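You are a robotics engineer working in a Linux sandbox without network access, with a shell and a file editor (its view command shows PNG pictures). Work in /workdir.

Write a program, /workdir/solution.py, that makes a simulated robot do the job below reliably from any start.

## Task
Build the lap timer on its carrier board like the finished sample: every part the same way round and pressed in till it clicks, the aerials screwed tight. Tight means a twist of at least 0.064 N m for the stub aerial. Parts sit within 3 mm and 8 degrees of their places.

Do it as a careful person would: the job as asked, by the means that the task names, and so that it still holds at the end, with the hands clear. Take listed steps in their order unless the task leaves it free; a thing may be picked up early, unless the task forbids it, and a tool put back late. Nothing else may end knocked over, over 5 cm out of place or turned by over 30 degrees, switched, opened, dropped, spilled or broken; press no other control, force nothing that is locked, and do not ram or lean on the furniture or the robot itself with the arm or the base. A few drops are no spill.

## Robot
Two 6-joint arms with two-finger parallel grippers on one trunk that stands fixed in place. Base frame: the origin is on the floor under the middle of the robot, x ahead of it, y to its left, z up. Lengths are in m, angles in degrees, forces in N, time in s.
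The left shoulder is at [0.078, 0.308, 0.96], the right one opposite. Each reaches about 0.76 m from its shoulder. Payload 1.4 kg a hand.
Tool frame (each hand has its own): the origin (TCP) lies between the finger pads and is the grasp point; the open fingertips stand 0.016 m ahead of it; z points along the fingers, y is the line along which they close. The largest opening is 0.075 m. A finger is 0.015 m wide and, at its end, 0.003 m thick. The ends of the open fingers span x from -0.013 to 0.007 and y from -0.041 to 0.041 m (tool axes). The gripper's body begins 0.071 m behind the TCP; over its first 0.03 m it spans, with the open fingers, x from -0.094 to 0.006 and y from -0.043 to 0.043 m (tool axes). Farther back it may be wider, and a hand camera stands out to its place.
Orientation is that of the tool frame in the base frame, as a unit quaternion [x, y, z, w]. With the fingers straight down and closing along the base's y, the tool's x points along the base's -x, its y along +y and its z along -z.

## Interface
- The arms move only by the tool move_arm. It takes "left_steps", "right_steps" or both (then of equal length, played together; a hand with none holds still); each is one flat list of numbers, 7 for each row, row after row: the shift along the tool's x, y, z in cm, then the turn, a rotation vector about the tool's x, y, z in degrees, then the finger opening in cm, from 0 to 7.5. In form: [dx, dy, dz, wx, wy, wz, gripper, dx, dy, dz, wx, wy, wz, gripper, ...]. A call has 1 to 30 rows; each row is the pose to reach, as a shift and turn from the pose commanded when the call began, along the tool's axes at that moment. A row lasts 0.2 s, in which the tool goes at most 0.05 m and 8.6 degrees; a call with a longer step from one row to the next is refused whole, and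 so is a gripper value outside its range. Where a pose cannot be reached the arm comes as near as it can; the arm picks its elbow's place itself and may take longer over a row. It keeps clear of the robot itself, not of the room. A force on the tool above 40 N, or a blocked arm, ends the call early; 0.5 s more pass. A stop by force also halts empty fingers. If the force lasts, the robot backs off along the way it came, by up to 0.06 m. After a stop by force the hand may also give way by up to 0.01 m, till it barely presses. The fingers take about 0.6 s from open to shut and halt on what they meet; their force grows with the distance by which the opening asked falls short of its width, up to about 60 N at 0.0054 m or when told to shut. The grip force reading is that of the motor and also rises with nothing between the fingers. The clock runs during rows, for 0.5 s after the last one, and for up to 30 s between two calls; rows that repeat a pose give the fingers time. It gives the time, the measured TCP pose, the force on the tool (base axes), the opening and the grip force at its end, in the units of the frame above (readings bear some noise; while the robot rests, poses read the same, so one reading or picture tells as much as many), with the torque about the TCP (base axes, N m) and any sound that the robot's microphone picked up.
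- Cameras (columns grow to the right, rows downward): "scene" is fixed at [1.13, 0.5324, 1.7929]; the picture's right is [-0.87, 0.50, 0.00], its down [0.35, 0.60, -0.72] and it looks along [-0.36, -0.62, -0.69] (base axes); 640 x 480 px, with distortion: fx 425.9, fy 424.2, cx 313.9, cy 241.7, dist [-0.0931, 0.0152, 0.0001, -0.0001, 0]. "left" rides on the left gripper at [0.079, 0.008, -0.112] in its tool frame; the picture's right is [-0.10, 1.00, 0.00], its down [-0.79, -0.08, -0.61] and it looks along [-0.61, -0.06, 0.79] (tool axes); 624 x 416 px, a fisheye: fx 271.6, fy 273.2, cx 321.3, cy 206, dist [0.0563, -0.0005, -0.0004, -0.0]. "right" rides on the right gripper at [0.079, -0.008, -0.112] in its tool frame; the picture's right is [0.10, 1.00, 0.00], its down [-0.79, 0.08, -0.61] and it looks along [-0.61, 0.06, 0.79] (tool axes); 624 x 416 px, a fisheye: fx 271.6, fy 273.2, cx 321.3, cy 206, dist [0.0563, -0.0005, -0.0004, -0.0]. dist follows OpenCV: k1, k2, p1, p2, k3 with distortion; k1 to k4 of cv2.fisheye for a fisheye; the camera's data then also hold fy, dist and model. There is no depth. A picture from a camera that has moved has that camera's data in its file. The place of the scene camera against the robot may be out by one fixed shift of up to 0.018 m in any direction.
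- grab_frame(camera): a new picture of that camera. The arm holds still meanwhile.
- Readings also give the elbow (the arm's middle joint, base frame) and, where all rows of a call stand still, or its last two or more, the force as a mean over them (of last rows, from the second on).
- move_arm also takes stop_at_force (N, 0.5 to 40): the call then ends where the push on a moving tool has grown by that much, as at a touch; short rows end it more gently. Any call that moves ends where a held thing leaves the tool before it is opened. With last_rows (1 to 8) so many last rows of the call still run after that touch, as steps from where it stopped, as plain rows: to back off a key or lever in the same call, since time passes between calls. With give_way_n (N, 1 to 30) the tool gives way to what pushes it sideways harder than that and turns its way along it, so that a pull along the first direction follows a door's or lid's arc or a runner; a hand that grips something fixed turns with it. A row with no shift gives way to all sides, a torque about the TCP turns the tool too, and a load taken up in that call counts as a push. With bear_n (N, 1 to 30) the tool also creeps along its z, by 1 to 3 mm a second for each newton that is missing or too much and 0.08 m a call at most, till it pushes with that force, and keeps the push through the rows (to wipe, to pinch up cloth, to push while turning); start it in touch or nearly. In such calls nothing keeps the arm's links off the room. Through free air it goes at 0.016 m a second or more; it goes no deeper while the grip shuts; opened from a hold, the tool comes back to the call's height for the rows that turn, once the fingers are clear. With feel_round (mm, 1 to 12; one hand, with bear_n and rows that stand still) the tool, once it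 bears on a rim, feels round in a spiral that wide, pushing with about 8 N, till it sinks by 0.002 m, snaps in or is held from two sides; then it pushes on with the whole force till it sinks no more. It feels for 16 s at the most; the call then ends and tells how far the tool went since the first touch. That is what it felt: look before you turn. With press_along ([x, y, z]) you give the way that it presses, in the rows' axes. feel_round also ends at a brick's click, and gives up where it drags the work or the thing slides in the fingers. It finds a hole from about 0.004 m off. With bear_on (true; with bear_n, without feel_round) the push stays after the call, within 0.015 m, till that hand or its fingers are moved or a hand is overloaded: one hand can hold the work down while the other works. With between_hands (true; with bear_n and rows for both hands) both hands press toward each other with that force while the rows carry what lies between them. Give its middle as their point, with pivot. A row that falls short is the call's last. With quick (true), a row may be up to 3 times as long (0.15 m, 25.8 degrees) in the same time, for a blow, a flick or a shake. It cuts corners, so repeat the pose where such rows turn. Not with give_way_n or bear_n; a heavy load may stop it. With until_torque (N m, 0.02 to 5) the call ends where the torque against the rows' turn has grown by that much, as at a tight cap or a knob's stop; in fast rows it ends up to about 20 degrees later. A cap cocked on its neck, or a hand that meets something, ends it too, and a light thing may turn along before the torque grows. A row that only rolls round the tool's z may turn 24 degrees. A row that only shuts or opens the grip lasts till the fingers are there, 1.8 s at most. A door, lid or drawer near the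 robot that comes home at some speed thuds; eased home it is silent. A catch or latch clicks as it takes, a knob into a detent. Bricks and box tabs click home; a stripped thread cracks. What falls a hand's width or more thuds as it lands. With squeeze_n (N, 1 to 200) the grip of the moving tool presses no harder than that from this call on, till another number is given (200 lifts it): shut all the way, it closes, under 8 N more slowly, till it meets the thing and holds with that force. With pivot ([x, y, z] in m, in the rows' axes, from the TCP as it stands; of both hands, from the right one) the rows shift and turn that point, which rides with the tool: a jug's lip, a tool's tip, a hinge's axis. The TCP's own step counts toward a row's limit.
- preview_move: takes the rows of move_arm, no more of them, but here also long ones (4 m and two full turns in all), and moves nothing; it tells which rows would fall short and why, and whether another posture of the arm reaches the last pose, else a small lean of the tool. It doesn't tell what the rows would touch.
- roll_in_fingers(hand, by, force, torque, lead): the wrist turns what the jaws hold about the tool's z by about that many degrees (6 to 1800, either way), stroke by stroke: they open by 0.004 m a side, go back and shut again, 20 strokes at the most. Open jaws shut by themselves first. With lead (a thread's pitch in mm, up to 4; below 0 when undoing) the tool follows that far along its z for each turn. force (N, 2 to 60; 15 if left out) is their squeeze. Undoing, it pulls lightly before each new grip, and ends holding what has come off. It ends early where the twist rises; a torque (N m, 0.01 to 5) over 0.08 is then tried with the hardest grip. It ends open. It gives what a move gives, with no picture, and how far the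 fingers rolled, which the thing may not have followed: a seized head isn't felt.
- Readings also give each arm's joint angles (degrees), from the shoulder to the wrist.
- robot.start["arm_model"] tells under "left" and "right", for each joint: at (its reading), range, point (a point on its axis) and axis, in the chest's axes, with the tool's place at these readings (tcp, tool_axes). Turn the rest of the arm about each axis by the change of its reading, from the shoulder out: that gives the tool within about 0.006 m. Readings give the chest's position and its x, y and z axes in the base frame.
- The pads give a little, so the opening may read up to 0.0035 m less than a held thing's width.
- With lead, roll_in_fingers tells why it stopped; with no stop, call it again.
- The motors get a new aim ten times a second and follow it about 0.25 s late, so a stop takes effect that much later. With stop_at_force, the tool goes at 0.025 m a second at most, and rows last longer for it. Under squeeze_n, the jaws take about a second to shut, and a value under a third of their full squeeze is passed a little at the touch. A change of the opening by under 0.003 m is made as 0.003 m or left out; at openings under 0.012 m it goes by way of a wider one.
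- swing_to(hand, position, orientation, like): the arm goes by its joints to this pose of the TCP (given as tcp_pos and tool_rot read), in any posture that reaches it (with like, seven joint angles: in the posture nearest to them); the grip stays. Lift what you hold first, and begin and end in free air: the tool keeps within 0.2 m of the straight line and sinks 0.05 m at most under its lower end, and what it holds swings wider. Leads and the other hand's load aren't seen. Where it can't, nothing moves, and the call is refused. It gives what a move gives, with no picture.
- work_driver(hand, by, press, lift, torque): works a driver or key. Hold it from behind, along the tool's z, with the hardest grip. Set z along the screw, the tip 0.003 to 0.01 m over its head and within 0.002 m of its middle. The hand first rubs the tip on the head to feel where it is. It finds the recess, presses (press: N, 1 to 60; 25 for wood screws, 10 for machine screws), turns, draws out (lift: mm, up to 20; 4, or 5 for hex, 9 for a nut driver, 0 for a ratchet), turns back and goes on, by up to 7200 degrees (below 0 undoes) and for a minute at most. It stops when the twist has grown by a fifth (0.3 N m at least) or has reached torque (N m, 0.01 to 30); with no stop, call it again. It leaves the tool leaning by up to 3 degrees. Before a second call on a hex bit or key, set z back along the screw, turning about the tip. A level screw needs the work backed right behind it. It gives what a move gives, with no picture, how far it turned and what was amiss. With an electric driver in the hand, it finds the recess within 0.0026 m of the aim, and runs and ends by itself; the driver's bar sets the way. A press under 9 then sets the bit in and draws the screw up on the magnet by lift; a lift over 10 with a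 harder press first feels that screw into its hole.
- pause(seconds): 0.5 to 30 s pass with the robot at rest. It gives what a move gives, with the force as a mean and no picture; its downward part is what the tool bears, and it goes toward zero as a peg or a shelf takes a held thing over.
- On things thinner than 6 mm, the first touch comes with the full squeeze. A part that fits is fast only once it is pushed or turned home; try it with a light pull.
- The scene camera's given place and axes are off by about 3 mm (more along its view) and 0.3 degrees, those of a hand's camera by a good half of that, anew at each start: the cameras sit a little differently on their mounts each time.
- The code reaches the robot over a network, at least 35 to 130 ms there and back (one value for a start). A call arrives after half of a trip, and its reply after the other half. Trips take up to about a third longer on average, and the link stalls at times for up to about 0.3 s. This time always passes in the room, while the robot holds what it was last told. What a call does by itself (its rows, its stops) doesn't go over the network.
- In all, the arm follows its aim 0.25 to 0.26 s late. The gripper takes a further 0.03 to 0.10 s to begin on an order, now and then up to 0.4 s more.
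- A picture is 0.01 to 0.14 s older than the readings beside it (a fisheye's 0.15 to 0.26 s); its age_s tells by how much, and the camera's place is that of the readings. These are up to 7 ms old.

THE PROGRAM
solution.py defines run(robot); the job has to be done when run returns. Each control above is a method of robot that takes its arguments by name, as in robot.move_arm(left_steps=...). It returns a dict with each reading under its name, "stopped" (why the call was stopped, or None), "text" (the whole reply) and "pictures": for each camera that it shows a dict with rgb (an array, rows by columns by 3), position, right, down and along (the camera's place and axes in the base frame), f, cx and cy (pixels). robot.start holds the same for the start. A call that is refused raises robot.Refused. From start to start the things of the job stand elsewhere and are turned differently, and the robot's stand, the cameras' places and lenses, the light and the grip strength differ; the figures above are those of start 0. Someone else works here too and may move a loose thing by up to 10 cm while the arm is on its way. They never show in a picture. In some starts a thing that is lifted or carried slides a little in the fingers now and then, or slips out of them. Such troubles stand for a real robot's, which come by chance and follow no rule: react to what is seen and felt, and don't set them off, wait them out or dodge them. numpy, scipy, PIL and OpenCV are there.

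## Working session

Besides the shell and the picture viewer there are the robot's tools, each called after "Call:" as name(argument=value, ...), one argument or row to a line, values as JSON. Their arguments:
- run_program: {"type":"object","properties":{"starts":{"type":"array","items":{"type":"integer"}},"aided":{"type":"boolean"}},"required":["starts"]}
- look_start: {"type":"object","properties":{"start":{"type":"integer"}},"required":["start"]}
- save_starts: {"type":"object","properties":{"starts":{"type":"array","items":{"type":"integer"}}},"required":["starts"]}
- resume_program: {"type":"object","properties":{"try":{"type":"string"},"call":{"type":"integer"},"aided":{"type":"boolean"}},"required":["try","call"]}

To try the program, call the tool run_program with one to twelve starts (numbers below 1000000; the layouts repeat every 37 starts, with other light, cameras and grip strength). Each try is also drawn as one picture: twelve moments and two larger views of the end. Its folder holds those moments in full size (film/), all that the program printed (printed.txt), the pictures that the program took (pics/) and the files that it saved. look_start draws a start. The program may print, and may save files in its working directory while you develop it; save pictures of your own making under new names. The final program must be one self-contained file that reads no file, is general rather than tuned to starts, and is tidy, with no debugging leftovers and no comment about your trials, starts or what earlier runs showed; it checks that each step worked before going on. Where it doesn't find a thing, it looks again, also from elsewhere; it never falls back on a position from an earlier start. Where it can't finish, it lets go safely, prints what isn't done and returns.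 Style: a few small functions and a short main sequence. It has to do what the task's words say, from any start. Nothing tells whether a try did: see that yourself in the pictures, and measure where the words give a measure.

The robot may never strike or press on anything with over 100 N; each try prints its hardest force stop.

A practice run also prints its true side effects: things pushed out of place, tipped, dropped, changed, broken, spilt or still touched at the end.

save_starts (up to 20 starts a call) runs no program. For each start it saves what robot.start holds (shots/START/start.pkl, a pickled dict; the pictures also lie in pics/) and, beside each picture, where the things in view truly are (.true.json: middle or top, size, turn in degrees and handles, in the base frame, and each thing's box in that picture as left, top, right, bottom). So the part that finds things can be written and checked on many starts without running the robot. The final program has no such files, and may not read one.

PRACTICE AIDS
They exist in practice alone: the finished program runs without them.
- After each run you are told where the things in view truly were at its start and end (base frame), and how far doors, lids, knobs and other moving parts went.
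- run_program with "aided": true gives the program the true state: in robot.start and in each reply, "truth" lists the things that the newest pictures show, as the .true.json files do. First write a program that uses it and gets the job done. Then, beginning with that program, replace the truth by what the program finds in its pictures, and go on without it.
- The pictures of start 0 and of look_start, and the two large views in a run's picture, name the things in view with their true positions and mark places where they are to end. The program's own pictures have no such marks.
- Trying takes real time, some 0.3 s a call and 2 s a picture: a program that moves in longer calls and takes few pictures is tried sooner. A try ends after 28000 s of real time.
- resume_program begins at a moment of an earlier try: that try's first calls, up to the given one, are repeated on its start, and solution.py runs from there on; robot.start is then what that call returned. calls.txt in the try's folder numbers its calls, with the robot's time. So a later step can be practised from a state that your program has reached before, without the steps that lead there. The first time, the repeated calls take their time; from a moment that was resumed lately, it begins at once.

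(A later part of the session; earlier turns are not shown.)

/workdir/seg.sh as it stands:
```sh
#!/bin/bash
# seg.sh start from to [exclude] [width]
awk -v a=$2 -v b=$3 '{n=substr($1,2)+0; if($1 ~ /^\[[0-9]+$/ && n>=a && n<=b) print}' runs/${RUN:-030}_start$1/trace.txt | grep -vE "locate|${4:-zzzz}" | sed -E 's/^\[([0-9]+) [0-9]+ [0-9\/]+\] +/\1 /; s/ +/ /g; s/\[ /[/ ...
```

View /workdir/v/m.png

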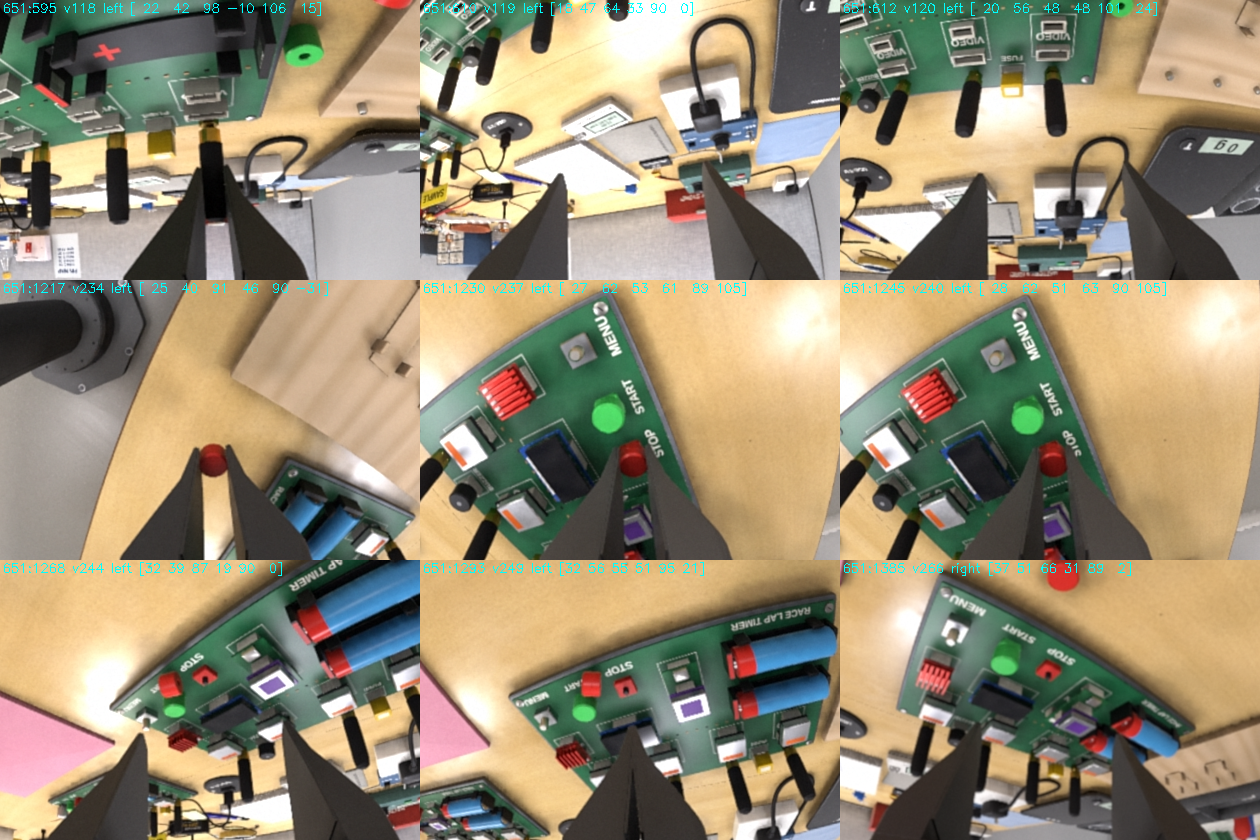

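```bash
cd /workdir && export RUN=033; ls runs/033_start651 | head; cat runs/033_start651/printed.txt | tail -5; grep -E "^\[(59[5-9]|60[0-9]|61[0-2]) " runs/033_start651/trace.txt | cut -c1-330; ./seg.sh 651 1136 1160; ./seg.sh 631 938 1000 | cut -c1-260
```

```text
calls.txt
film
film.png
log.pkl
pics
printed.txt
solution.py
trace.txt
Not done: stub aerial, red key cap
[595 1253 3396/324]    locate v118 m0.93 moved [ 1.6 -0.2 -0.5 -0.3 -1.  -0.3] reg [ 0.3  1.5  4.2  0.2 -0.9  0.1]
[595 1253 3396/324]    AT [ 0.6  0.1  2.6  0.1 -0.  -0.5] raw [ 1.8  0.   2.4 -0.  -0.5 -0.7] slip [ 0.2 -0.2 -0.2 -0.3  1.  -0. ] m0.93 
[595 1253 3396/324]    SITS True [0.6 2.6 0.1]
[597 1258 3414/324]    STROKE 90 4 90 w12.0 stud [-9.5 -1.9 -4.4] hand 0 None
[597 1258 3414/324]    TWIST tz 0.08 F [-9.4  0.1  5.4] Tfull [0.04, 0.38, 0.08] arm [-15.2  -7.6]
[600 1262 3426/324]   FASTEN left p40 y45 l0 [-4.3 -4.3 34.3] 120 slack 11
[601 1263 3428/324]    <move_arm> {'stopped': 'stopped in row 1 (left hand): the force on the tool passed its limit at 40 N (the readings are from after the stop); the commanded pose is now the measured one'}
[605 1267 3437/324]    <move_arm> {'stopped': 'stopped in row 4 (left hand): the force on the tool passed its limit at 40 N (the readings are from after the stop); the commanded pose is now the measured one'}
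[610 1273 3457/326]    locate v119 m0.13 moved [ 0.7 -1.2  2.2  2.6 -1.4  0.8] reg None
[610 1273 3457/326]   REVIEW False
[610 1273 3457/326] TROUBLE the left arm was stopped on its way 
[612 1277 3471/328]    locate v120 m0.90 moved [ 2.6 -1.4 -4.  -2.8  1.2  0. ] reg [ 1.2 -0.7  1.   0.  -0.3 -1. ]
[612 1277 3471/328]    locate v120 m0.88 moved [-1.6 -0.3 -0.1 -0.   0.   3.6] reg [ 1.2 -0.7  1.   0.  -0.3 -1. ]
[612 1277 3472/328]    locate v120 m0.91 moved [-0.6  4.  -0.  -0.   0.   4.2] reg [ 1.2 -0.7  1.   0.  -0.3 -1. ]
[612 1277 3473/328]    locate v120 m0.41 moved [-1.3 -1.8 -0.1  0.   0.1 -2. ] reg [ 1.2 -0.7  1.   0.  -0.3 -1. ]
[612 1277 3473/329]    locate v120 m0.40 moved [-0.8  0.1 -0.1  0.   0.   2.4] reg [ 1.2 -0.7  1.   0.  -0.3 -1. ]
[612 1277 3473/329]    locate v120 m0.39 moved [-0.2  1.9 -0.9 -1.8  3.1  6.3] reg [ 1.2 -0.7  1.   0.  -0.3 -1. ]
[612 1277 3473/329]    locate v120 m0.40 moved [-0.4  0.6 -0.   2.7  4.9  5.5] reg [ 1.2 -0.7  1.   0.  -0.3 -1. ]
[612 1277 3473/329]    locate v120 m0.19 moved [ 1.   0.5 -3.1  0.1 -2.9  3.1] reg [ 1.2 -0.7  1.   0.  -0.3 -1. ]
[612 1277 3473/329]    locate v120 m0.25 moved [ 1.1 -0.7 -2.6 -1.4 -3.7 -0.2] reg [ 1.2 -0.7  1.   0.  -0.3 -1. ]
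[612 1277 3473/329]    locate v120 m0.20 moved [ 1.3  1.  -1.6  2.3  1.4  6.9] reg [ 1.2 -0.7  1.   0.  -0.3 -1. ]
[612 1277 3474/330]    locate v120 m0.51 moved [ 0.6  0.1 -0.7  0.   0.5  5.5] reg [ 1.2 -0.7  1.   0.  -0.3 -1. ]
[612 1277 3474/330]    locate v120 m0.30 moved [ 1.6  0.2 -1.5  2.4  0.8  3.3] reg [ 1.2 -0.7  1.   0.  -0.3 -1. ]
[612 1277 3474/330]    locate v120 m0.19 moved [ 1.6 -1.5 -2.1  1.1 -0.   1.2] reg [ 1.2 -0.7  1.   0.  -0.3 -1. ]
[612 1277 3475/330]    locate v120 m0.36 moved [-1.2 -1.9 -0.1  0.   0.1 -0.5] reg [ 1.2 -0.7  1.   0.  -0.3 -1. ]
[612 1277 3475/331]    locate v120 m0.40 moved [-0.5  0.2 -0.1  0.1  0.   5.1] reg [ 1.2 -0.7  1.   0.  -0.3 -1. ]
[612 1277 3475/331]    locate v120 m0.34 moved [-2.2 -0.3 -0.9 -1.   2.8 -2.8] reg [ 1.2 -0.7  1.   0.  -0.3 -1. ]
[612 1277 3475/331]    locate v120 m0.35 moved [-1.1  2.5 -1.3  0.2  2.7 -3.6] reg [ 1.2 -0.7  1.   0.  -0.3 -1. ]
[612 1277 3475/331]    locate v120 m0.27 moved [-0.6  0.2 -0.2  0.   0.  -2. ] reg [ 1.2 -0.7  1.   0.  -0.3 -1. ]
[612 1277 3476/331]    locate v120 m0.26 moved [ 1.8 -1.1 -4.2 -0.1 -3.6 -0.6] reg [ 1.2 -0.7  1.   0.  -0.3 -1. ]
[612 1277 3476/332]    locate v120 m0.21 moved [ 1.4  0.2 -3.5  0.5 -2.9  3.1] reg [ 1.2 -0.7  1.   0.  -0.3 -1. ]
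[612 1277 3476/332]    locate v120 m0.51 moved [ 0.4  1.1 -3.8 -0.3  0.9 -3.8] reg [ 1.2 -0.7  1.   0.  -0.3 -1. ]
[612 1277 3477/333]    locate v120 m0.41 moved [-1.1  1.3 -0.1  0.   0.1 -0.1] reg [ 1.2 -0.7  1.   0.  -0.3 -1. ]
[612 1277 3477/333]    locate v120 m0.39 moved [-0.6  0.1 -1.7 -0.1  0.7  0.1] reg [ 1.2 -0.7  1.   0.  -0.3 -1. ]
[612 1277 3477/333]    locate v120 m0.33 moved [-0.4  0.5 -0.1  3.2  3.6 -1.9] reg [ 1.2 -0.7  1.   0.  -0.3 -1. ]
[612 1277 3477/333]    locate v120 m0.48 moved [ 1.3 -1.4 -1.4  1.6  2.7 -3.7] reg [ 1.2 -0.7  1.   0.  -0.3 -1. ]
[612 1277 3478/334]    locate v120 m0.31 moved [-0.3 -0.2 -0.2 -0.   0.1 -0.7] reg [ 1.2 -0.7  1.   0.  -0.3 -1. ]
[612 1277 3478/334]    locate v120 m0.26 moved [ 1.6 -1.3 -4.1  0.  -3.6 -0.7] reg [ 1.2 -0.7  1.   0.  -0.3 -1. ]
[612 1277 3478/334]    locate v120 m0.21 moved [ 1.2  0.5 -2.7 -0.9 -2.4 -0.4] reg [ 1.2 -0.7  1.   0.  -0.3 -1. ]
[612 1277 3478/334]    locate v120 m0.55 moved [-1.9  0.8 -2.1 -1.2  5.4 -4.6] reg [ 1.2 -0.7  1.   0.  -0.3 -1. ]
[612 1277 3478/334]    locate v120 m0.28 moved [ 1.5 -0.2 -4.5  4.2  2.9  1.3] reg [ 1.2 -0.7  1.   0.  -0.3 -1. ]
[612 1277 3479/335]    locate v120 m0.39 moved [-0.3 -2.1 -0.   0.   0.1  1.4] reg [ 1.2 -0.7  1.   0.  -0.3 -1. ]
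[612 1277 3479/335]    locate v120 m0.40 moved [-0.1  0.2 -0.2  0.2  0.   3.3] reg [ 1.2 -0.7  1.   0.  -0.3 -1. ]
[612 1277 3480/335]    locate v120 m0.37 moved [-1.3  2.1 -0.1  0.   0.1 -4.6] reg [ 1.2 -0.7  1.   0.  -0.3 -1. ]
[612 1277 3480/336]    locate v120 m0.33 moved [ 0.7  0.3 -0.1  3.2  5.4 -2.3] reg [ 1.2 -0.7  1.   0.  -0.3 -1. ]
[612 1277 3480/336]    locate v120 m0.29 moved [ 0.8 -0.6 -2.4  1.3  0.7 -1.7] reg [ 1.2 -0.7  1.   0.  -0.3 -1. ]
[612 1277 3480/336]    locate v120 m0.18 moved [ 0.5 -0.4  0.1  1.2 -1.6  0.2] reg [ 1.2 -0.7  1.   0.  -0.3 -1. ]
[612 1277 3480/336]    locate v120 m0.21 moved [ 0.4 -0.2 -0.9 -1.4 -2.3 -0.5] reg [ 1.2 -0.7  1.   0.  -0.3 -1. ]
[612 1277 3481/336]    locate v120 m0.21 moved [-0.5  1.9 -2.1  2.2  0.6  6.9] reg [ 1.2 -0.7  1.   0.  -0.3 -1. ]
[612 1277 3481/337]    locate v120 m0.26 moved [ 1.1 -0.1 -0.5  3.6  1.5  2.9] reg [ 1.2 -0.7  1.   0.  -0.3 -1. ]
[612 1277 3481/337]    locate v120 m0.26 moved [ 0.7  0.8 -3.3 -1.8  0.8  3.8] reg [ 1.2 -0.7  1.   0.  -0.3 -1. ]
[612 1277 3481/337]    locate v120 m0.27 moved [-0.7 -0.4 -0.2 -0.   0.1  3.8] reg [ 1.2 -0.7  1.   0.  -0.3 -1. ]
[612 1277 3481/337]    locate v120 m0.38 moved [-0.9 -2.2 -0.1  0.   0.1 -0.2] reg [ 1.2 -0.7  1.   0.  -0.3 -1. ]
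[612 1277 3482/337]    locate v120 m0.39 moved [ 0.  -0.6 -0.7  2.6  0.1  6.5] reg [ 1.2 -0.7  1.   0.  -0.3 -1. ]
[612 1277 3482/338]    locate v120 m0.36 moved [-0.5  1.7 -0.1  0.   0.1 -4.5] reg [ 1.2 -0.7  1.   0.  -0.3 -1. ]
[612 1277 3482/338]    locate v120 m0.37 moved [ 0.3  1.7 -0.4 -2.2  1.7  5.5] reg [ 1.2 -0.7  1.   0.  -0.3 -1. ]
[612 1277 3482/338]    locate v120 m0.18 moved [ 0.6 -0.5  0.2  1.3 -1.4 -0.6] reg [ 1.2 -0.7  1.   0.  -0.3 -1. ]
[612 1277 3482/338]    locate v120 m0.22 moved [ 0.4 -0.2 -0.9 -1.4 -2.3 -0.4] reg [ 1.2 -0.7  1.   0.  -0.3 -1. ]
[612 1277 3482/338]    locate v120 m0.20 moved [ 1.7 -1.9 -1.7  0.5  0.   0.5] reg [ 1.2 -0.7  1.   0.  -0.3 -1. ]
[612 1277 3483/339]    locate v120 m0.51 moved [ 0.3  1.2 -3.9 -0.4  1.2 -4.1] reg [ 1.2 -0.7  1.   0.  -0.3 -1. ]
[612 1277 3483/339]    locate v120 m0.25 moved [ 1.4  0.1 -3.7  3.7  2.2  1.6] reg [ 1.2 -0.7  1.   0.  -0.3 -1. ]
[612 1277 3483/339]    locate v120 m0.29 moved [-1.2 -2.2 -1.  -0.7  4.1  1.1] reg [ 1.2 -0.7  1.   0.  -0.3 -1. ]
[612 1277 3484/339]    locate v120 m0.30 moved [-0.7 -0.6 -0.6  0.4 -0.2  4. ] reg [ 1.2 -0.7  1.   0.  -0.3 -1. ]
[612 1277 3484/340]    locate v120 m0.30 moved [ 0.4  2.7 -1.4 -2.4  2.6  5.6] reg [ 1.2 -0.7  1.   0.  -0.3 -1. ]
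[612 1277 3484/340]    locate v120 m0.36 moved [-0.6  0.6  0.   2.4  3.   5.8] reg [ 1.2 -0.7  1.   0.  -0.3 -1. ]
[612 1277 3484/340]    locate v120 m0.24 moved [ 1.1 -0.5 -5.3 -1.  -2.2  3.7] reg [ 1.2 -0.7  1.   0.  -0.3 -1. ]
[612 1277 3484/340]    locate v120 m0.36 moved [-1.2 -0.5 -0.4  0.5 -0.2  3.7] reg [ 1.2 -0.7  1.   0.  -0.3 -1. ]
[612 1277 3484/340]    locate v120 m0.46 moved [-0.9  0.7 -1.2  1.   3.   0.2] reg [ 1.2 -0.7  1.   0.  -0.3 -1. ]
[612 1277 3484/340]    locate v120 m0.35 moved [ 2.6  2.  -1.7 -2.  -1.4  1.3] reg [ 1.2 -0.7  1.   0.  -0.3 -1. ]
[612 1277 3485/340]    locate v120 m0.55 moved [ 0.2  0.9 -1.  -2.5  0.7  7.7] reg [ 1.2 -0.7  1.   0.  -0.3 -1. ]
[612 1277 3485/341]    locate v120 m0.54 moved [-0.3  1.1 -0.1 -0.1  0.   8.1] reg [ 1.2 -0.7  1.   0.  -0.3 -1. ]
[612 1277 3485/341]    locate v120 m0.86 moved [-0.5  0.6 -0.1 -0.   0.   1.4] reg [ 1.2 -0.7  1.   0.  -0.3 -1. ]
[612 1277 3485/341]    locate v120 m0.82 moved [-0.4  0.  -0.  -0.  -0.   3.5] reg [ 1.2 -0.7  1.   0.  -0.3 -1. ]
[612 1277 3485/341]    locate v120 m0.76 moved [-0.4  0.3 -0.1  0.   0.   0.3] reg [ 1.2 -0.7  1.   0.  -0.3 -1. ]
[612 1277 3486/341]    locate v120 m0.76 moved [-0.2  0.5 -0.   0.   0.   0.9] reg [ 1.2 -0.7  1.   0.  -0.3 -1. ]
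[612 1277 3486/342]    locate v120 m0.35 moved [-1.6  2.  -0.2  0.   0.1 -3.8] reg [ 1.2 -0.7  1.   0.  -0.3 -1. ]
[612 1277 3486/342]    locate v120 m0.36 moved [ 0.8  0.  -0.2  3.2  6.  -2.6] reg [ 1.2 -0.7  1.   0.  -0.3 -1. ]
[612 1277 3486/342]    locate v120 m0.39 moved [ 0.6  1.3 -1.8 -3.1  0.7 -5.3] reg [ 1.2 -0.7  1.   0.  -0.3 -1. ]
[612 1277 3487/342]    locate v120 m0.51 moved [-0.6  0.2 -0.1  2.5  4.4  1.2] reg [ 1.2 -0.7  1.   0.  -0.3 -1. ]
[612 1277 3487/343]    locate v120 m0.28 moved [ 1.1  0.9 -2.5 -1.5 -3.  -1. ] reg [ 1.2 -0.7  1.   0.  -0.3 -1. ]
[612 1277 3487/343]    locate v120 m0.44 moved [ 0.9 -1.1 -1.6  1.9 -1.7  0.9] reg [ 1.2 -0.7  1.   0.  -0.3 -1. ]
[612 1277 3487/343]    locate v120 m0.51 moved [ 0.2  0.6 -3.6 -0.1  0.3 -3.7] reg [ 1.2 -0.7  1.   0.  -0.3 -1. ]
[612 1277 3487/343]    locate v120 m0.59 moved [-1.9  1.3 -0.2  0.1  0.   1.2] reg [ 1.2 -0.7  1.   0.  -0.3 -1. ]
[612 1277 3488/343]    locate v120 m0.34 moved [-1.1 -1.9 -0.1  0.   0.1  0.6] reg [ 1.2 -0.7  1.   0.  -0.3 -1. ]
[612 1277 3488/344]    locate v120 m0.39 moved [-0.1 -0.3 -0.1  0.2  0.   2.6] reg [ 1.2 -0.7  1.   0.  -0.3 -1. ]
[612 1277 3488/344]    locate v120 m0.36 moved [-1.5  2.3 -0.1  0.   0.1 -4. ] reg [ 1.2 -0.7  1.   0.  -0.3 -1. ]
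[612 1277 3489/344]    locate v120 m0.41 moved [ 0.6 -1.4 -2.6 -0.7  0.6 -4.1] reg [ 1.2 -0.7  1.   0.  -0.3 -1. ]
[612 1277 3489/344]    locate v120 m0.30 moved [-0.4 -0.3 -0.2  0.   0.1 -0.5] reg [ 1.2 -0.7  1.   0.  -0.3 -1. ]
[612 1277 3489/344]    locate v120 m0.18 moved [ 1.1 -0.  -1.   0.8 -2.   2.1] reg [ 1.2 -0.7  1.   0.  -0.3 -1. ]
[612 1277 3489/345]    locate v120 m0.25 moved [ 1.9 -0.6 -4.3 -1.3 -3.8 -0.5] reg [ 1.2 -0.7  1.   0.  -0.3 -1. ]
[612 1277 3489/345]    locate v120 m0.26 moved [ 1.  -0.2 -0.5  3.6  1.4  3.1] reg [ 1.2 -0.7  1.   0.  -0.3 -1. ]
[612 1277 3489/345]    locate v120 m0.21 moved [-0.6  1.5 -1.4  2.2 -0.2  7.1] reg [ 1.2 -0.7  1.   0.  -0.3 -1. ]
[612 1277 3490/345]    locate v120 m0.39 moved [-1.1 -2.2 -0.8  0.8  2.9 -1.8] reg [ 1.2 -0.7  1.   0.  -0.3 -1. ]
[612 1277 3490/345]    locate v120 m0.41 moved [-0.4  0.2 -0.2  0.2  0.   6.7] reg [ 1.2 -0.7  1.   0.  -0.3 -1. ]
[612 1277 3490/346]    locate v120 m0.37 moved [-0.1  1.3 -0.9 -1.8  3.   6.7] reg [ 1.2 -0.7  1.   0.  -0.3 -1. ]
[612 1277 3490/346]    locate v120 m0.39 moved [-0.6  0.6 -0.   2.4  5.2  5.3] reg [ 1.2 -0.7  1.   0.  -0.3 -1. ]
[612 1277 3491/346]    locate v120 m0.19 moved [ 0.7 -0.3 -1.3  1.4 -2.1  0.6] reg [ 1.2 -0.7  1.   0.  -0.3 -1. ]
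[612 1277 3491/346]    locate v120 m0.16 moved [ 2.  -1.5 -3.5 -0.1 -4.9 -0.3] reg [ 1.2 -0.7  1.   0.  -0.3 -1. ]
[612 1277 3491/346]    locate v120 m0.23 moved [ 1.1  0.1 -1.6  3.2  0.7  5.1] reg [ 1.2 -0.7  1.   0.  -0.3 -1. ]
[612 1277 3491/346]    locate v120 m0.17 moved [ 1.1  1.1 -1.8  2.2  0.9  5.8] reg [ 1.2 -0.7  1.   0.  -0.3 -1. ]
[612 1277 3491/347]    locate v120 m0.45 moved [ 0.2 -0.9 -1.6 -2.6  1.3  2.7] reg [ 1.2 -0.7  1.   0.  -0.3 -1. ]
[612 1277 3492/347]    locate v120 m0.39 moved [-0.6 -0.6 -0.1  0.   0.   2.3] reg [ 1.2 -0.7  1.   0.  -0.3 -1. ]
[612 1277 3492/347]    locate v120 m0.44 moved [-1.2 -1.8 -0.1 -0.   0.1 -1.1] reg [ 1.2 -0.7  1.   0.  -0.3 -1. ]
[612 1277 3492/347]    locate v120 m0.39 moved [ 0.6 -0.5 -0.2  3.6  5.7 -2.2] reg [ 1.2 -0.7  1.   0.  -0.3 -1. ]
[612 1277 3492/348]    locate v120 m0.46 moved [-0.1 -0.1 -1.3  3.4  3.7  5.4] reg [ 1.2 -0.7  1.   0.  -0.3 -1. ]
[612 1277 3492/348]    locate v120 m0.29 moved [-1.4 -0.2 -0.2  0.  -0.   1. ] reg [ 1.2 -0.7  1.   0.  -0.3 -1. ]
[612 1277 3492/348]    locate v120 m0.24 moved [ 1.5 -1.4 -2.   0.  -3.3  0.9] reg [ 1.2 -0.7  1.   0.  -0.3 -1. ]
[612 1277 3493/348]    locate v120 m0.12 moved [-1.6  0.   0.4  0.9 -0.8  3.3] reg [ 1.2 -0.7  1.   0.  -0.3 -1. ]
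[612 1277 3493/348]    locate v120 m0.53 moved [ 0.4  0.7 -4.6 -0.9  2.9 -2.8] reg [ 1.2 -0.7  1.   0.  -0.3 -1. ]
[612 1277 3493/348]    locate v120 m0.30 moved [-0.3  0.2 -1.8 -0.   1.4 -1. ] reg [ 1.2 -0.7  1.   0.  -0.3 -1. ]
[612 1277 3493/349]    locate v120 m0.33 moved [ 1.6  0.3 -4.1  4.6  2.9  1.2] reg [ 1.2 -0.7  1.   0.  -0.3 -1. ]
[612 1277 3494/349]    locate v120 m0.34 moved [-1.2 -1.8 -0.1  0.   0.1  0.8] reg [ 1.2 -0.7  1.   0.  -0.3 -1. ]
[612 1277 3494/349]    locate v120 m0.36 moved [-1.7 -0.8 -0.1  0.1  0.   4.1] reg [ 1.2 -0.7  1.   0.  -0.3 -1. ]
[612 1277 3494/349]    locate v120 m0.36 moved [-0.1  2.1 -0.4 -3.4  2.3  6.5] reg [ 1.2 -0.7  1.   0.  -0.3 -1. ]
[612 1277 3494/350]    locate v120 m0.33 moved [-1.5  1.7 -0.1  0.   0.1 -3.9] reg [ 1.2 -0.7  1.   0.  -0.3 -1. ]
[612 1277 3494/350]    locate v120 m0.29 moved [ 0.3 -0.  -0.2 -0.   0.1  0.5] reg [ 1.2 -0.7  1.   0.  -0.3 -1. ]
[612 1277 3494/350]    locate v120 m0.18 moved [ 0.6 -0.4  0.2  1.  -1.7 -0.3] reg [ 1.2 -0.7  1.   0.  -0.3 -1. ]
[612 1277 3495/350]    locate v120 m0.16 moved [ 1.3 -1.5 -2.3 -1.1 -4.9 -0.8] reg [ 1.2 -0.7  1.   0.  -0.3 -1. ]
[612 1277 3495/350]    locate v120 m0.21 moved [-0.8  0.3 -0.   0.7  3.   1. ] reg [ 1.2 -0.7  1.   0.  -0.3 -1. ]
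[612 1277 3495/350]    locate v120 m0.31 moved [-1.7 -0.7  0.   0.5  3.7 -0.9] reg [ 1.2 -0.7  1.   0.  -0.3 -1. ]
[612 1277 3495/350]    locate v120 m0.24 moved [ 1.6 -1.3  0.   0.6  0.8  4.9] reg [ 1.2 -0.7  1.   0.  -0.3 -1. ]
[612 1277 3495/351]    locate v120 m0.38 moved [-1.3 -2.3 -0.5  0.2  3.6 -1. ] reg [ 1.2 -0.7  1.   0.  -0.3 -1. ]
[612 1277 3495/351]    locate v120 m0.35 moved [-1.7 -1.  -0.1  0.1  0.   3.9] reg [ 1.2 -0.7  1.   0.  -0.3 -1. ]
[612 1277 3496/351]    locate v120 m0.29 moved [ 0.4  2.1 -1.4 -2.7  2.9  5.5] reg [ 1.2 -0.7  1.   0.  -0.3 -1. ]
[612 1277 3496/351]    locate v120 m0.41 moved [-0.4  0.7 -0.1  2.   4.8  5.3] reg [ 1.2 -0.7  1.   0.  -0.3 -1. ]
[612 1277 3496/351]    locate v120 m0.21 moved [ 1.5  0.7 -3.9 -0.2 -2.8  2.3] reg [ 1.2 -0.7  1.   0.  -0.3 -1. ]
[612 1277 3496/352]    locate v120 m0.20 moved [ 2.6 -1.5 -3.6  0.6 -2.6  0.5] reg [ 1.2 -0.7  1.   0.  -0.3 -1. ]
[612 1277 3496/352]    locate v120 m0.46 moved [-0.1 -0.5 -0.4 -1.7  1.5  6. ] reg [ 1.2 -0.7  1.   0.  -0.3 -1. ]
[612 1277 3496/352]    locate v120 m0.21 moved [ 1.1  0.4 -1.3  2.4  0.9  5.1] reg [ 1.2 -0.7  1.   0.  -0.3 -1. ]
[612 1277 3496/352]    locate v120 m0.19 moved [ 1.3  0.9 -0.9  2.   0.8  6.1] reg [ 1.2 -0.7  1.   0.  -0.3 -1. ]
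[612 1277 3497/352]    locate v120 m0.25 moved [ 0.1 -0.1 -0.9  0.3  0.   7. ] reg [ 1.2 -0.7  1.   0.  -0.3 -1. ]
< truncated lines 141-198 >
...0.7  1.   0.  -0.3 -1. ]
[612 1277 3508/362]    locate v120 m0.28 moved [ 1.   1.4 -1.9 -1.5 -2.3 -0.6] reg [ 1.2 -0.7  1.   0.  -0.3 -1. ]
[612 1277 3508/363]    locate v120 m0.49 moved [ 0.4  0.5 -1.2 -3.   2.   7.8] reg [ 1.2 -0.7  1.   0.  -0.3 -1. ]
[612 1277 3508/363]    locate v120 m0.48 moved [ 0.6  1.6 -1.  -2.9  1.   8.2] reg [ 1.2 -0.7  1.   0.  -0.3 -1. ]
[612 1277 3508/363]    locate v120 m0.51 moved [ 0.9 -0.8 -0.9  1.6  4.5 -2.2] reg [ 1.2 -0.7  1.   0.  -0.3 -1. ]
[612 1277 3509/363]    locate v120 m0.55 moved [ 0.5 -0.5 -0.6  3.5  2.4  0.7] reg [ 1.2 -0.7  1.   0.  -0.3 -1. ]
[612 1277 3509/363]    locate v120 m0.35 moved [-1.1 -2.  -0.1  0.   0.1  0.1] reg [ 1.2 -0.7  1.   0.  -0.3 -1. ]
[612 1277 3509/364]    locate v120 m0.39 moved [ 0.2 -0.8 -0.7  1.9  0.2  5.5] reg [ 1.2 -0.7  1.   0.  -0.3 -1. ]
[612 1277 3509/364]    locate v120 m0.41 moved [ 1.1 -0.2 -0.2  2.3  6.9 -3.9] reg [ 1.2 -0.7  1.   0.  -0.3 -1. ]
[612 1277 3510/364]    locate v120 m0.28 moved [-0.6  0.3 -0.2  0.   0.1 -1.7] reg [ 1.2 -0.7  1.   0.  -0.3 -1. ]
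[612 1277 3510/364]    locate v120 m0.15 moved [-0.   0.6 -1.6  1.6 -0.1  3.2] reg [ 1.2 -0.7  1.   0.  -0.3 -1. ]
[612 1277 3510/364]    locate v120 m0.27 moved [ 0.7 -0.5 -2.5 -1.7 -3.4 -0.8] reg [ 1.2 -0.7  1.   0.  -0.3 -1. ]
[612 1277 3510/364]    locate v120 m0.17 moved [ 1.1  1.  -1.9  2.2  0.9  6. ] reg [ 1.2 -0.7  1.   0.  -0.3 -1. ]
[612 1277 3510/364]    locate v120 m0.42 moved [-0.6 -0.6 -0.6 -1.5  0.   3.6] reg [ 1.2 -0.7  1.   0.  -0.3 -1. ]
[612 1277 3510/365]    locate v120 m0.27 moved [ 1.4  0.1 -0.6  2.8  0.7  3.1] reg [ 1.2 -0.7  1.   0.  -0.3 -1. ]
[612 1277 3510/365]    locate v120 m0.26 moved [ 0.1  0.1 -1.1 -1.   0.4  6.5] reg [ 1.2 -0.7  1.   0.  -0.3 -1. ]
[612 1277 3511/365]    locate v120 m0.40 moved [-0.5 -0.6 -0.2  0.1  0.   6.7] reg [ 1.2 -0.7  1.   0.  -0.3 -1. ]
[612 1277 3511/365]    locate v120 m0.40 moved [-1.2 -2.1 -0.1  0.   0.1 -1.3] reg [ 1.2 -0.7  1.   0.  -0.3 -1. ]
[612 1277 3511/366]    locate v120 m0.36 moved [-0.2  1.9 -0.6 -1.5  1.6  6.3] reg [ 1.2 -0.7  1.   0.  -0.3 -1. ]
[612 1277 3512/366]    locate v120 m0.42 moved [ 0.7 -1.  -0.4  3.   8.2 -1.6] reg [ 1.2 -0.7  1.   0.  -0.3 -1. ]
[612 1277 3512/366]    locate v120 m0.20 moved [ 0.3 -0.3 -2.9  0.9 -0.4 -0.5] reg [ 1.2 -0.7  1.   0.  -0.3 -1. ]
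[612 1277 3512/366]    locate v120 m0.20 moved [ 1.3  0.6 -4.3 -0.3 -3.1  3.1] reg [ 1.2 -0.7  1.   0.  -0.3 -1. ]
[612 1277 3512/367]    locate v120 m0.53 moved [ 0.6  1.1 -4.7 -0.9  2.9 -3.2] reg [ 1.2 -0.7  1.   0.  -0.3 -1. ]
[612 1277 3513/367]    locate v120 m0.37 moved [-0.4 -0.7 -0.1  0.   0.   3.6] reg [ 1.2 -0.7  1.   0.  -0.3 -1. ]
[612 1277 3513/368]    locate v120 m0.34 moved [-1.2 -0.3  0.   2.1 -1.  -0.4] reg [ 1.2 -0.7  1.   0.  -0.3 -1. ]
[612 1277 3513/368]    locate v120 m0.36 moved [-0.8 -0.4  0.4  0.9 -4.  -2.5] reg [ 1.2 -0.7  1.   0.  -0.3 -1. ]
[612 1277 3514/368]    locate v120 m0.42 moved [-0.  -0.6 -1.   1.7  0.1  7.8] reg [ 1.2 -0.7  1.   0.  -0.3 -1. ]
[612 1277 3514/368]    locate v120 m0.15 moved [ 0.7  0.2 -1.7  1.3 -2.   3.7] reg [ 1.2 -0.7  1.   0.  -0.3 -1. ]
[612 1277 3514/368]    locate v120 m0.29 moved [ 0.4  1.8 -1.  -1.1 -1.8 -0. ] reg [ 1.2 -0.7  1.   0.  -0.3 -1. ]
[612 1277 3514/369]    locate v120 m0.43 moved [-0.2  0.8 -3.9  0.5 -0.6 -3. ] reg [ 1.2 -0.7  1.   0.  -0.3 -1. ]
[612 1277 3515/369]    locate v120 m0.51 moved [-0.7  0.  -0.4  1.6 -1.9  2. ] reg [ 1.2 -0.7  1.   0.  -0.3 -1. ]
[612 1277 3515/369]    locate v120 m0.41 moved [-0.4 -0.  -2.5  2.9  0.7 -6.1] reg [ 1.2 -0.7  1.   0.  -0.3 -1. ]
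[612 1277 3516/369]    locate v120 m0.58 moved [ 1.1 -0.9  0.1 -0.9 -0.7 -0.5] reg [ 1.2 -0.7  1.   0.  -0.3 -1. ]
[612 1277 3516/369]    locate v120 m0.49 moved [-0.7 -1.3 -0.3  3.2  1.2 -0.5] reg [ 1.2 -0.7  1.   0.  -0.3 -1. ]
[612 1277 3516/370]    locate v120 m0.50 moved [ 3.4 -0.4 -4.7 -1.6  4.9 -3.3] reg [ 1.2 -0.7  1.   0.  -0.3 -1. ]
[612 1277 3517/370]    locate v120 m0.38 moved [-0.  -2.3 -0.  -0.   0.1  1.7] reg [ 1.2 -0.7  1.   0.  -0.3 -1. ]
[612 1277 3517/370]    locate v120 m0.39 moved [ 0.1 -0.7 -0.7  2.3  0.2  5.8] reg [ 1.2 -0.7  1.   0.  -0.3 -1. ]
[612 1277 3517/371]    locate v120 m0.37 moved [-0.4  1.2 -0.7 -0.9  1.9  6. ] reg [ 1.2 -0.7  1.   0.  -0.3 -1. ]
[612 1277 3517/371]    locate v120 m0.34 moved [ 0.7  0.2 -1.2  3.3  4.3 -2.2] reg [ 1.2 -0.7  1.   0.  -0.3 -1. ]
[612 1277 3518/371]    locate v120 m0.28 moved [-0.  -0.4 -0.3 -0.   0.1  0.7] reg [ 1.2 -0.7  1.   0.  -0.3 -1. ]
[612 1277 3518/371]    locate v120 m0.15 moved [ 0.7  0.6 -2.6  0.1 -2.9  2.9] reg [ 1.2 -0.7  1.   0.  -0.3 -1. ]
[612 1277 3518/371]    locate v120 m0.27 moved [ 0.5 -0.6 -2.4 -2.1 -2.8 -1.3] reg [ 1.2 -0.7  1.   0.  -0.3 -1. ]
[612 1277 3518/372]    locate v120 m0.24 moved [ 0.5 -0.7 -3.5 -0.9  0.1  1.8] reg [ 1.2 -0.7  1.   0.  -0.3 -1. ]
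[612 1277 3518/372]    locate v120 m0.31 moved [ 1.5  0.9 -1.4  2.   0.2  2.8] reg [ 1.2 -0.7  1.   0.  -0.3 -1. ]
[612 1277 3518/372]    locate v120 m0.31 moved [ 1.7  0.5 -3.4 -1.5 -1.8 -1.3] reg [ 1.2 -0.7  1.   0.  -0.3 -1. ]
[612 1277 3519/372]    locate v120 m0.42 moved [ 0.1  1.1 -3.1  0.6  1.7  0.5] reg [ 1.2 -0.7  1.   0.  -0.3 -1. ]
[612 1277 3519/373]    locate v120 m0.22 moved [-1.2  0.6 -2.8 -1.4  3.7  2.8] reg [ 1.2 -0.7  1.   0.  -0.3 -1. ]
[612 1277 3519/373]    locate v120 m0.15 moved [ 1.4  1.  -3.6 -0.9  1.3  4.1] reg [ 1.2 -0.7  1.   0.  -0.3 -1. ]
[612 1277 3520/373]    locate v120 m0.22 moved [-0.4 -1.1  0.6 -3.8 -2.7 -0.6] reg [ 1.2 -0.7  1.   0.  -0.3 -1. ]
[612 1277 3520/373]    locate v120 m0.36 moved [-1.1 -0.2 -0.5 -0.3 -0.2  4. ] reg [ 1.2 -0.7  1.   0.  -0.3 -1. ]
[612 1277 3520/374]    locate v120 m0.35 moved [-1.  -0.2 -0.5 -0.8 -0.2  3.9] reg [ 1.2 -0.7  1.   0.  -0.3 -1. ]
[612 1277 3520/374]    locate v120 m0.21 moved [-2.1  1.6 -0.7 -0.1  1.4  7.2] reg [ 1.2 -0.7  1.   0.  -0.3 -1. ]
[612 1277 3521/374]    locate v120 m0.58 moved [ 0.4  1.4  0.1  0.7 -0.4  8.7] reg [ 1.2 -0.7  1.   0.  -0.3 -1. ]
[612 1277 3521/374]    locate v120 m0.22 moved [ 0.1 -0.7  0.2 -2.1 -2.3  1.1] reg [ 1.2 -0.7  1.   0.  -0.3 -1. ]
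[612 1277 3521/375]    locate v120 m0.39 moved [-1.4 -2.1 -0.1  0.   0.1 -1.3] reg [ 1.2 -0.7  1.   0.  -0.3 -1. ]
[612 1277 3522/375]    locate v120 m0.41 moved [-0.4 -0.  -0.   0.1  0.   1. ] reg [ 1.2 -0.7  1.   0.  -0.3 -1. ]
[612 1277 3522/375]    locate v120 m0.35 moved [-2.4  1.9 -0.2  0.   0.1 -1.3] reg [ 1.2 -0.7  1.   0.  -0.3 -1. ]
[612 1277 3522/376]    locate v120 m0.36 moved [ 0.2  1.3 -0.7 -2.4  2.8  7. ] reg [ 1.2 -0.7  1.   0.  -0.3 -1. ]
[612 1277 3523/376]    locate v120 m0.28 moved [-0.3 -0.2 -0.2  0.   0.1 -0.1] reg [ 1.2 -0.7  1.   0.  -0.3 -1. ]
[612 1277 3523/376]    locate v120 m0.19 moved [ 0.8 -0.  -2.5  1.1 -2.5  1.6] reg [ 1.2 -0.7  1.   0.  -0.3 -1. ]
[612 1277 3523/376]    locate v120 m0.26 moved [ 1.6 -1.5 -2.3  0.  -2.1  0.7] reg [ 1.2 -0.7  1.   0.  -0.3 -1. ]
[612 1277 3523/377]    locate v120 m0.28 moved [-0.1  0.7 -0.3 -0.   0.1 -0.9] reg [ 1.2 -0.7  1.   0.  -0.3 -1. ]
[612 1277 3523/377]    locate v120 m0.21 moved [ 0.4  1.1 -1.7  3.1 -0.3  7.1] reg [ 1.2 -0.7  1.   0.  -0.3 -1. ]
[612 1277 3524/377]    locate v120 m0.27 moved [ 1.4 -0.9  0.3 -0.9 -0.5  4. ] reg [ 1.2 -0.7  1.   0.  -0.3 -1. ]
[612 1277 3524/378]    locate v120 m0.37 moved [-1.2 -2.4 -0.4 -0.   3.6 -0.9] reg [ 1.2 -0.7  1.   0.  -0.3 -1. ]
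[612 1277 3524/378]    locate v120 m0.38 moved [-0.9 -0.7 -1.1  2.   0.7  5.4] reg [ 1.2 -0.7  1.   0.  -0.3 -1. ]
[612 1277 3525/378]    locate v120 m0.32 moved [ 0.5  0.4 -0.1  3.1  4.7 -2.1] reg [ 1.2 -0.7  1.   0.  -0.3 -1. ]
[612 1277 3525/378]    locate v120 m0.35 moved [-0.7  0.8 -0.   1.4  1.6  7.2] reg [ 1.2 -0.7  1.   0.  -0.3 -1. ]
[612 1277 3526/379]    locate v120 m0.28 moved [-0.3 -0.6 -0.2  0.   0.1  0. ] reg [ 1.2 -0.7  1.   0.  -0.3 -1. ]
[612 1277 3526/379]    locate v120 m0.13 moved [ 0.5  0.4 -2.3  1.2 -2.3  3.5] reg [ 1.2 -0.7  1.   0.  -0.3 -1. ]
[612 1277 3526/379]    locate v120 m0.27 moved [ 1.6 -0.4 -4.2 -2.2 -3.3 -2.1] reg [ 1.2 -0.7  1.   0.  -0.3 -1. ]
[612 1277 3526/379]    locate v120 m0.23 moved [-0.5 -0.1 -0.   0.9  1.9  2.3] reg [ 1.2 -0.7  1.   0.  -0.3 -1. ]
[612 1277 3526/379]    locate v120 m0.31 moved [-1.6 -1.1  0.   0.1  3.4 -0.3] reg [ 1.2 -0.7  1.   0.  -0.3 -1. ]
[612 1277 3527/380]    locate v120 m0.27 moved [ 1.4 -0.8  1.  -1.2  0.2  4.1] reg [ 1.2 -0.7  1.   0.  -0.3 -1. ]
[612 1277 3527/380]    locate v120 m0.29 moved [-0.5  0.7 -0.3 -0.   0.1 -0.7] reg [ 1.2 -0.7  1.   0.  -0.3 -1. ]
[612 1277 3527/380]    locate v120 m0.37 moved [-0.6 -2.3 -0.1 -0.   0.1  1.4] reg [ 1.2 -0.7  1.   0.  -0.3 -1. ]
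[612 1277 3528/381]    locate v120 m0.39 moved [-0.1 -0.5 -0.2  0.2  0.   4.4] reg [ 1.2 -0.7  1.   0.  -0.3 -1. ]
[612 1277 3528/381]    locate v120 m0.31 moved [-0.2  2.2 -0.8 -3.4  2.8  5.2] reg [ 1.2 -0.7  1.   0.  -0.3 -1. ]
[612 1277 3528/381]    locate v120 m0.36 moved [-0.6  0.5 -0.   2.   2.3  6. ] reg [ 1.2 -0.7  1.   0.  -0.3 -1. ]
[612 1277 3528/381]    locate v120 m0.16 moved [-0.5  0.5 -1.7  1.8 -0.8  4.1] reg [ 1.2 -0.7  1.   0.  -0.3 -1. ]
[612 1277 3528/381]    locate v120 m0.29 moved [ 3.5 -0.7 -5.5  1.8 -1.5  0.3] reg [ 1.2 -0.7  1.   0.  -0.3 -1. ]
[612 1277 3528/381]    locate v120 m0.47 moved [-0.6  0.2 -0.9  1.1  2.5  1.2] reg [ 1.2 -0.7  1.   0.  -0.3 -1. ]
[612 1277 3529/382]    locate v120 m0.53 moved [ 0.   1.4 -1.  -2.   0.6 10.8] reg [ 1.2 -0.7  1.   0.  -0.3 -1. ]
[612 1277 3529/382]    locate v120 m0.47 moved [ 0.8  1.1 -0.9 -1.1  0.8  6.4] reg [ 1.2 -0.7  1.   0.  -0.3 -1. ]
[612 1277 3529/382]    locate v120 m0.37 moved [-1.2 -0.4 -0.6 -0.5  0.2  4.5] reg [ 1.2 -0.7  1.   0.  -0.3 -1. ]
[612 1277 3529/382]    locate v120 m0.36 moved [-0.4 -0.5  0.5  1.5 -5.4  2.9] reg [ 1.2 -0.7  1.   0.  -0.3 -1. ]
[612 1277 3530/383]    locate v120 m0.46 moved [-1.3 -1.1 -0.   0.  -1.4 -3.5] reg [ 1.2 -0.7  1.   0.  -0.3 -1. ]
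[612 1277 3530/383]    locate v120 m0.14 moved [-1.7  3.7  0.2  1.  -2.   7.7] reg [ 1.2 -0.7  1.   0.  -0.3 -1. ]
[612 1277 3530/383]    locate v120 m0.31 moved [-0.5 -0.8 -1.5 -0.7 -0.   3.1] reg [ 1.2 -0.7  1.   0.  -0.3 -1. ]
[612 1277 3530/383]    locate v120 m0.27 moved [ 1.   3.7 -1.4  0.2 -3.7  6.7] reg [ 1.2 -0.7  1.   0.  -0.3 -1. ]
[612 1277 3530/383]    locate v120 m0.36 moved [ 0.2 -2.   0.1 -2.4 -1.2 -3.1] reg [ 1.2 -0.7  1.   0.  -0.3 -1. ]
[612 1277 3531/384]    locate v120 m0.34 moved [-1.1 -1.9 -0.1  0.   0.1  0.6] reg [ 1.2 -0.7  1.   0.  -0.3 -1. ]
[612 1277 3531/384]    locate v120 m0.47 moved [-0.2 -0.9  0.1  0.  -2.  -1.8] reg [ 1.2 -0.7  1.   0.  -0.3 -1. ]
[612 1277 3531/384]    locate v120 m0.29 moved [ 0.1 -0.6 -1.3  0.4 -0.1  3.5] reg [ 1.2 -0.7  1.   0.  -0.3 -1. ]
[612 1277 3532/385]    locate v120 m0.46 moved [-0.7 -1.5  0.6 -1.2 -6.  -3.9] reg [ 1.2 -0.7  1.   0.  -0.3 -1. ]
[612 1277 3532/385]  scan v120 [49.4 78.4 35.5] ['stub aerial [91.1 86.7 -5.2] yaw -172 tilt 93 q0.80']
[612 1277 3534/386]  take stub aerial [91.1 86.7 -5.2] yaw -172 tilt 93 q0.80 left p33 y8 l-0 cost 15.6
1136 AT [0.8 1.7 8.2 -6.7 -8. -0.1] raw [0.8 1.7 8.2 -7.2 -8.4 -0.2] slip [6.7 -0.4 4.8 0.1 -2. -0.2] m0.44 
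1137 lower 8 1 [-1. -0.3 -0.8] lag [-0.6 -2.1 1.3 -1.7 -1.4 -0.7]
1139 ON [3.7 2.7 3.8 -6.1 -7.8 0.1] raw [3.1 3.1 2.1 -5.9 -7.6 0. ] slip [6.2 -0.2 7. 0.1 -1.7 -0.2] m0.64 want z4.1
1142 lower 8 1 [-1. -0.2 -2.8] lag [-0.6 -2.1 1.3 -1.7 -1.4 -0.7]
1143 HOOKED [1.5 -1.3] [0.8 -0.6] [2.9 -7.2 -2.2 -0.9 -0.1 -0.5] lean 10 elbow 51
1144 AT [3.8 -7.4 10.1 177.1 21.7 0.1] raw [3.9 -7.6 -1.1 -2. -0.3 13.9] slip [7. -0.1 7.3 0.2 -2.2 -0.3] m0.66 
1144 SITS False [8.3 10.2 178.4]
1146 FREE True 9.7
1148 <move_arm> {'stopped': 'stopped in row 19 (right hand): the arm was blocked (forearm on something outside)'}
1150 ABANDON w13.3 [99.9 36.7 141.7]
1152 FREE True 7.6
1152 goal stage None
1152 goal stage (([-107. , -396. , 5.4]), 'p-5 y-60 l0', 'slack 40')
1154 lower 12 0 [0.3 -1. 0.2] lag [-2.6 -0.2 0.2 -1.1 -3.2 -1.5]
1155 lower 16 1 [-0.4 0.4 -3.1] lag [-2.6 -0.2 0.2 -1.1 -3.2 -1.5]
1158 TROUBLE the right arm was stopped on its way 
1160 scan v223 [-107. -396. -0.1] ['green key cap [-107.9 -397.4 -0.7] yaw -18 tilt 0 q0.92']
1160 take green key cap [-107.9 -397.4 -0.7] yaw -18 tilt 0 q0.92 right p15 y-3 l-0 cost 1.8
938 INSTALL processor [-32. 4. 0.]
940 scan v184 [-83.8 -430.1 2.3] ['processor [-81.8 -448.6 -0.6] yaw -89 tilt 106 q0.84']
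940 take processor [-81.8 -448.6 -0.6] yaw -89 tilt 106 q0.84 right p-31 y-88 l-1 cost 21.6
942 lower 12 0 [0.3 -1.2 0.2] lag [-1.6 0. -1.2 -0.8 -1.6 -0.8]
944 lower 26 0 [-0.5 0.5 -1.5] lag [-1.4 -0.4 3. -5.1 -1. -1.6]
947 FREE True 11.0
949 taken w46.8 slip [0.6 0.2 -1.4 -0.1 0.1 0.2]
949 goal stage (([-129. , -99. , -11.6]), 'p75 y-30 l0', 'slack 5')
950 <move_arm> {'right OOR': "row 27 (row 27: the arm would meet the robot's body; short by 0.012 m and 0.0 degrees)"}
953 <move_arm> {'right OOR': "row 1 (row 1: the arm would meet the robot's body; short by 0.013 m and 1.0 degrees)"}
955 lower 12 0 [0.1 -1.5 -24.7] lag [0. 0. 0. 0. 0. 0.]
958 <move_arm> {'right OOR': "row 2 (row 2: the arm would meet the robot's body; short by 0.018 m and 0.0 degrees)"}
961 <move_arm> {'right OOR': "row 1 (row 1: the arm would meet the robot's body; short by 0.022 m and 0.0 degrees)"}
964 <move_arm> {'right OOR': "row 1 (row 1: the arm would meet the robot's body; short by 0.023 m and 0.0 degrees)"}
967 <move_arm> {'right OOR': "row 4 (row 4: the arm would meet the robot's body; short by 0.013 m and 0.0 degrees)"}
969 lower 12 0 [0. -2.5 -25.7] lag [0. 0. 0. 0. 0. 0.]
970 <move_arm> {'right OOR': "row 1 (row 1: the arm would meet the robot's body; short by 0.01 m and 0.0 degrees)"}
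972 lower 16 1 [-0.2 -2.8 -39.5] lag [0. 0. 0. 0. 0. 0.]
976 <move_arm> {'right OOR': "row 2 (row 2: the arm would meet the robot's body; short by 0.008 m and 8.0 degrees)"}
979 <move_arm> {'right OOR': "row 2 (row 2: the arm would meet the robot's body; short by 0.009 m and 7.0 degrees)"}
980 REFUSED swing_to it found no way there; nothing moved
982 <move_arm> {'right OOR': "row 2 (row 2: the arm would meet the robot's body; short by 0.01 m and 8.0 degrees)"}
983 REFUSED swing_to it found no way there; nothing moved
985 scan v187 [-129. -99. -4.2] []
986 <move_arm> {'right OOR': "row 2 (row 2: the arm would meet the robot's body; short by 0.011 m and 8.0 degrees)"}
989 <move_arm> {'right OOR': "row 2 (row 2: the arm would meet the robot's body; short by 0.011 m and 8.0 degrees)"}
992 <move_arm> {'right OOR': "row 2 (row 2: the arm would meet the robot's body; short by 0.011 m and 8.0 degrees)"}
995 scan v188 [-129. -99. -4.2] []
995 TROUBLE the processor is not where it was 
995 SEARCH processor 1
996 <move_arm> {'right OOR': "row 2 (row 2: the arm would meet the robot's body; short by 0.01 m and 8.0 degrees)"}
999 <move_arm> {'right OOR': "row 2 (row 2: the arm would meet the robot's body; short by 0.01 m and 8.0 degrees)"}
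```

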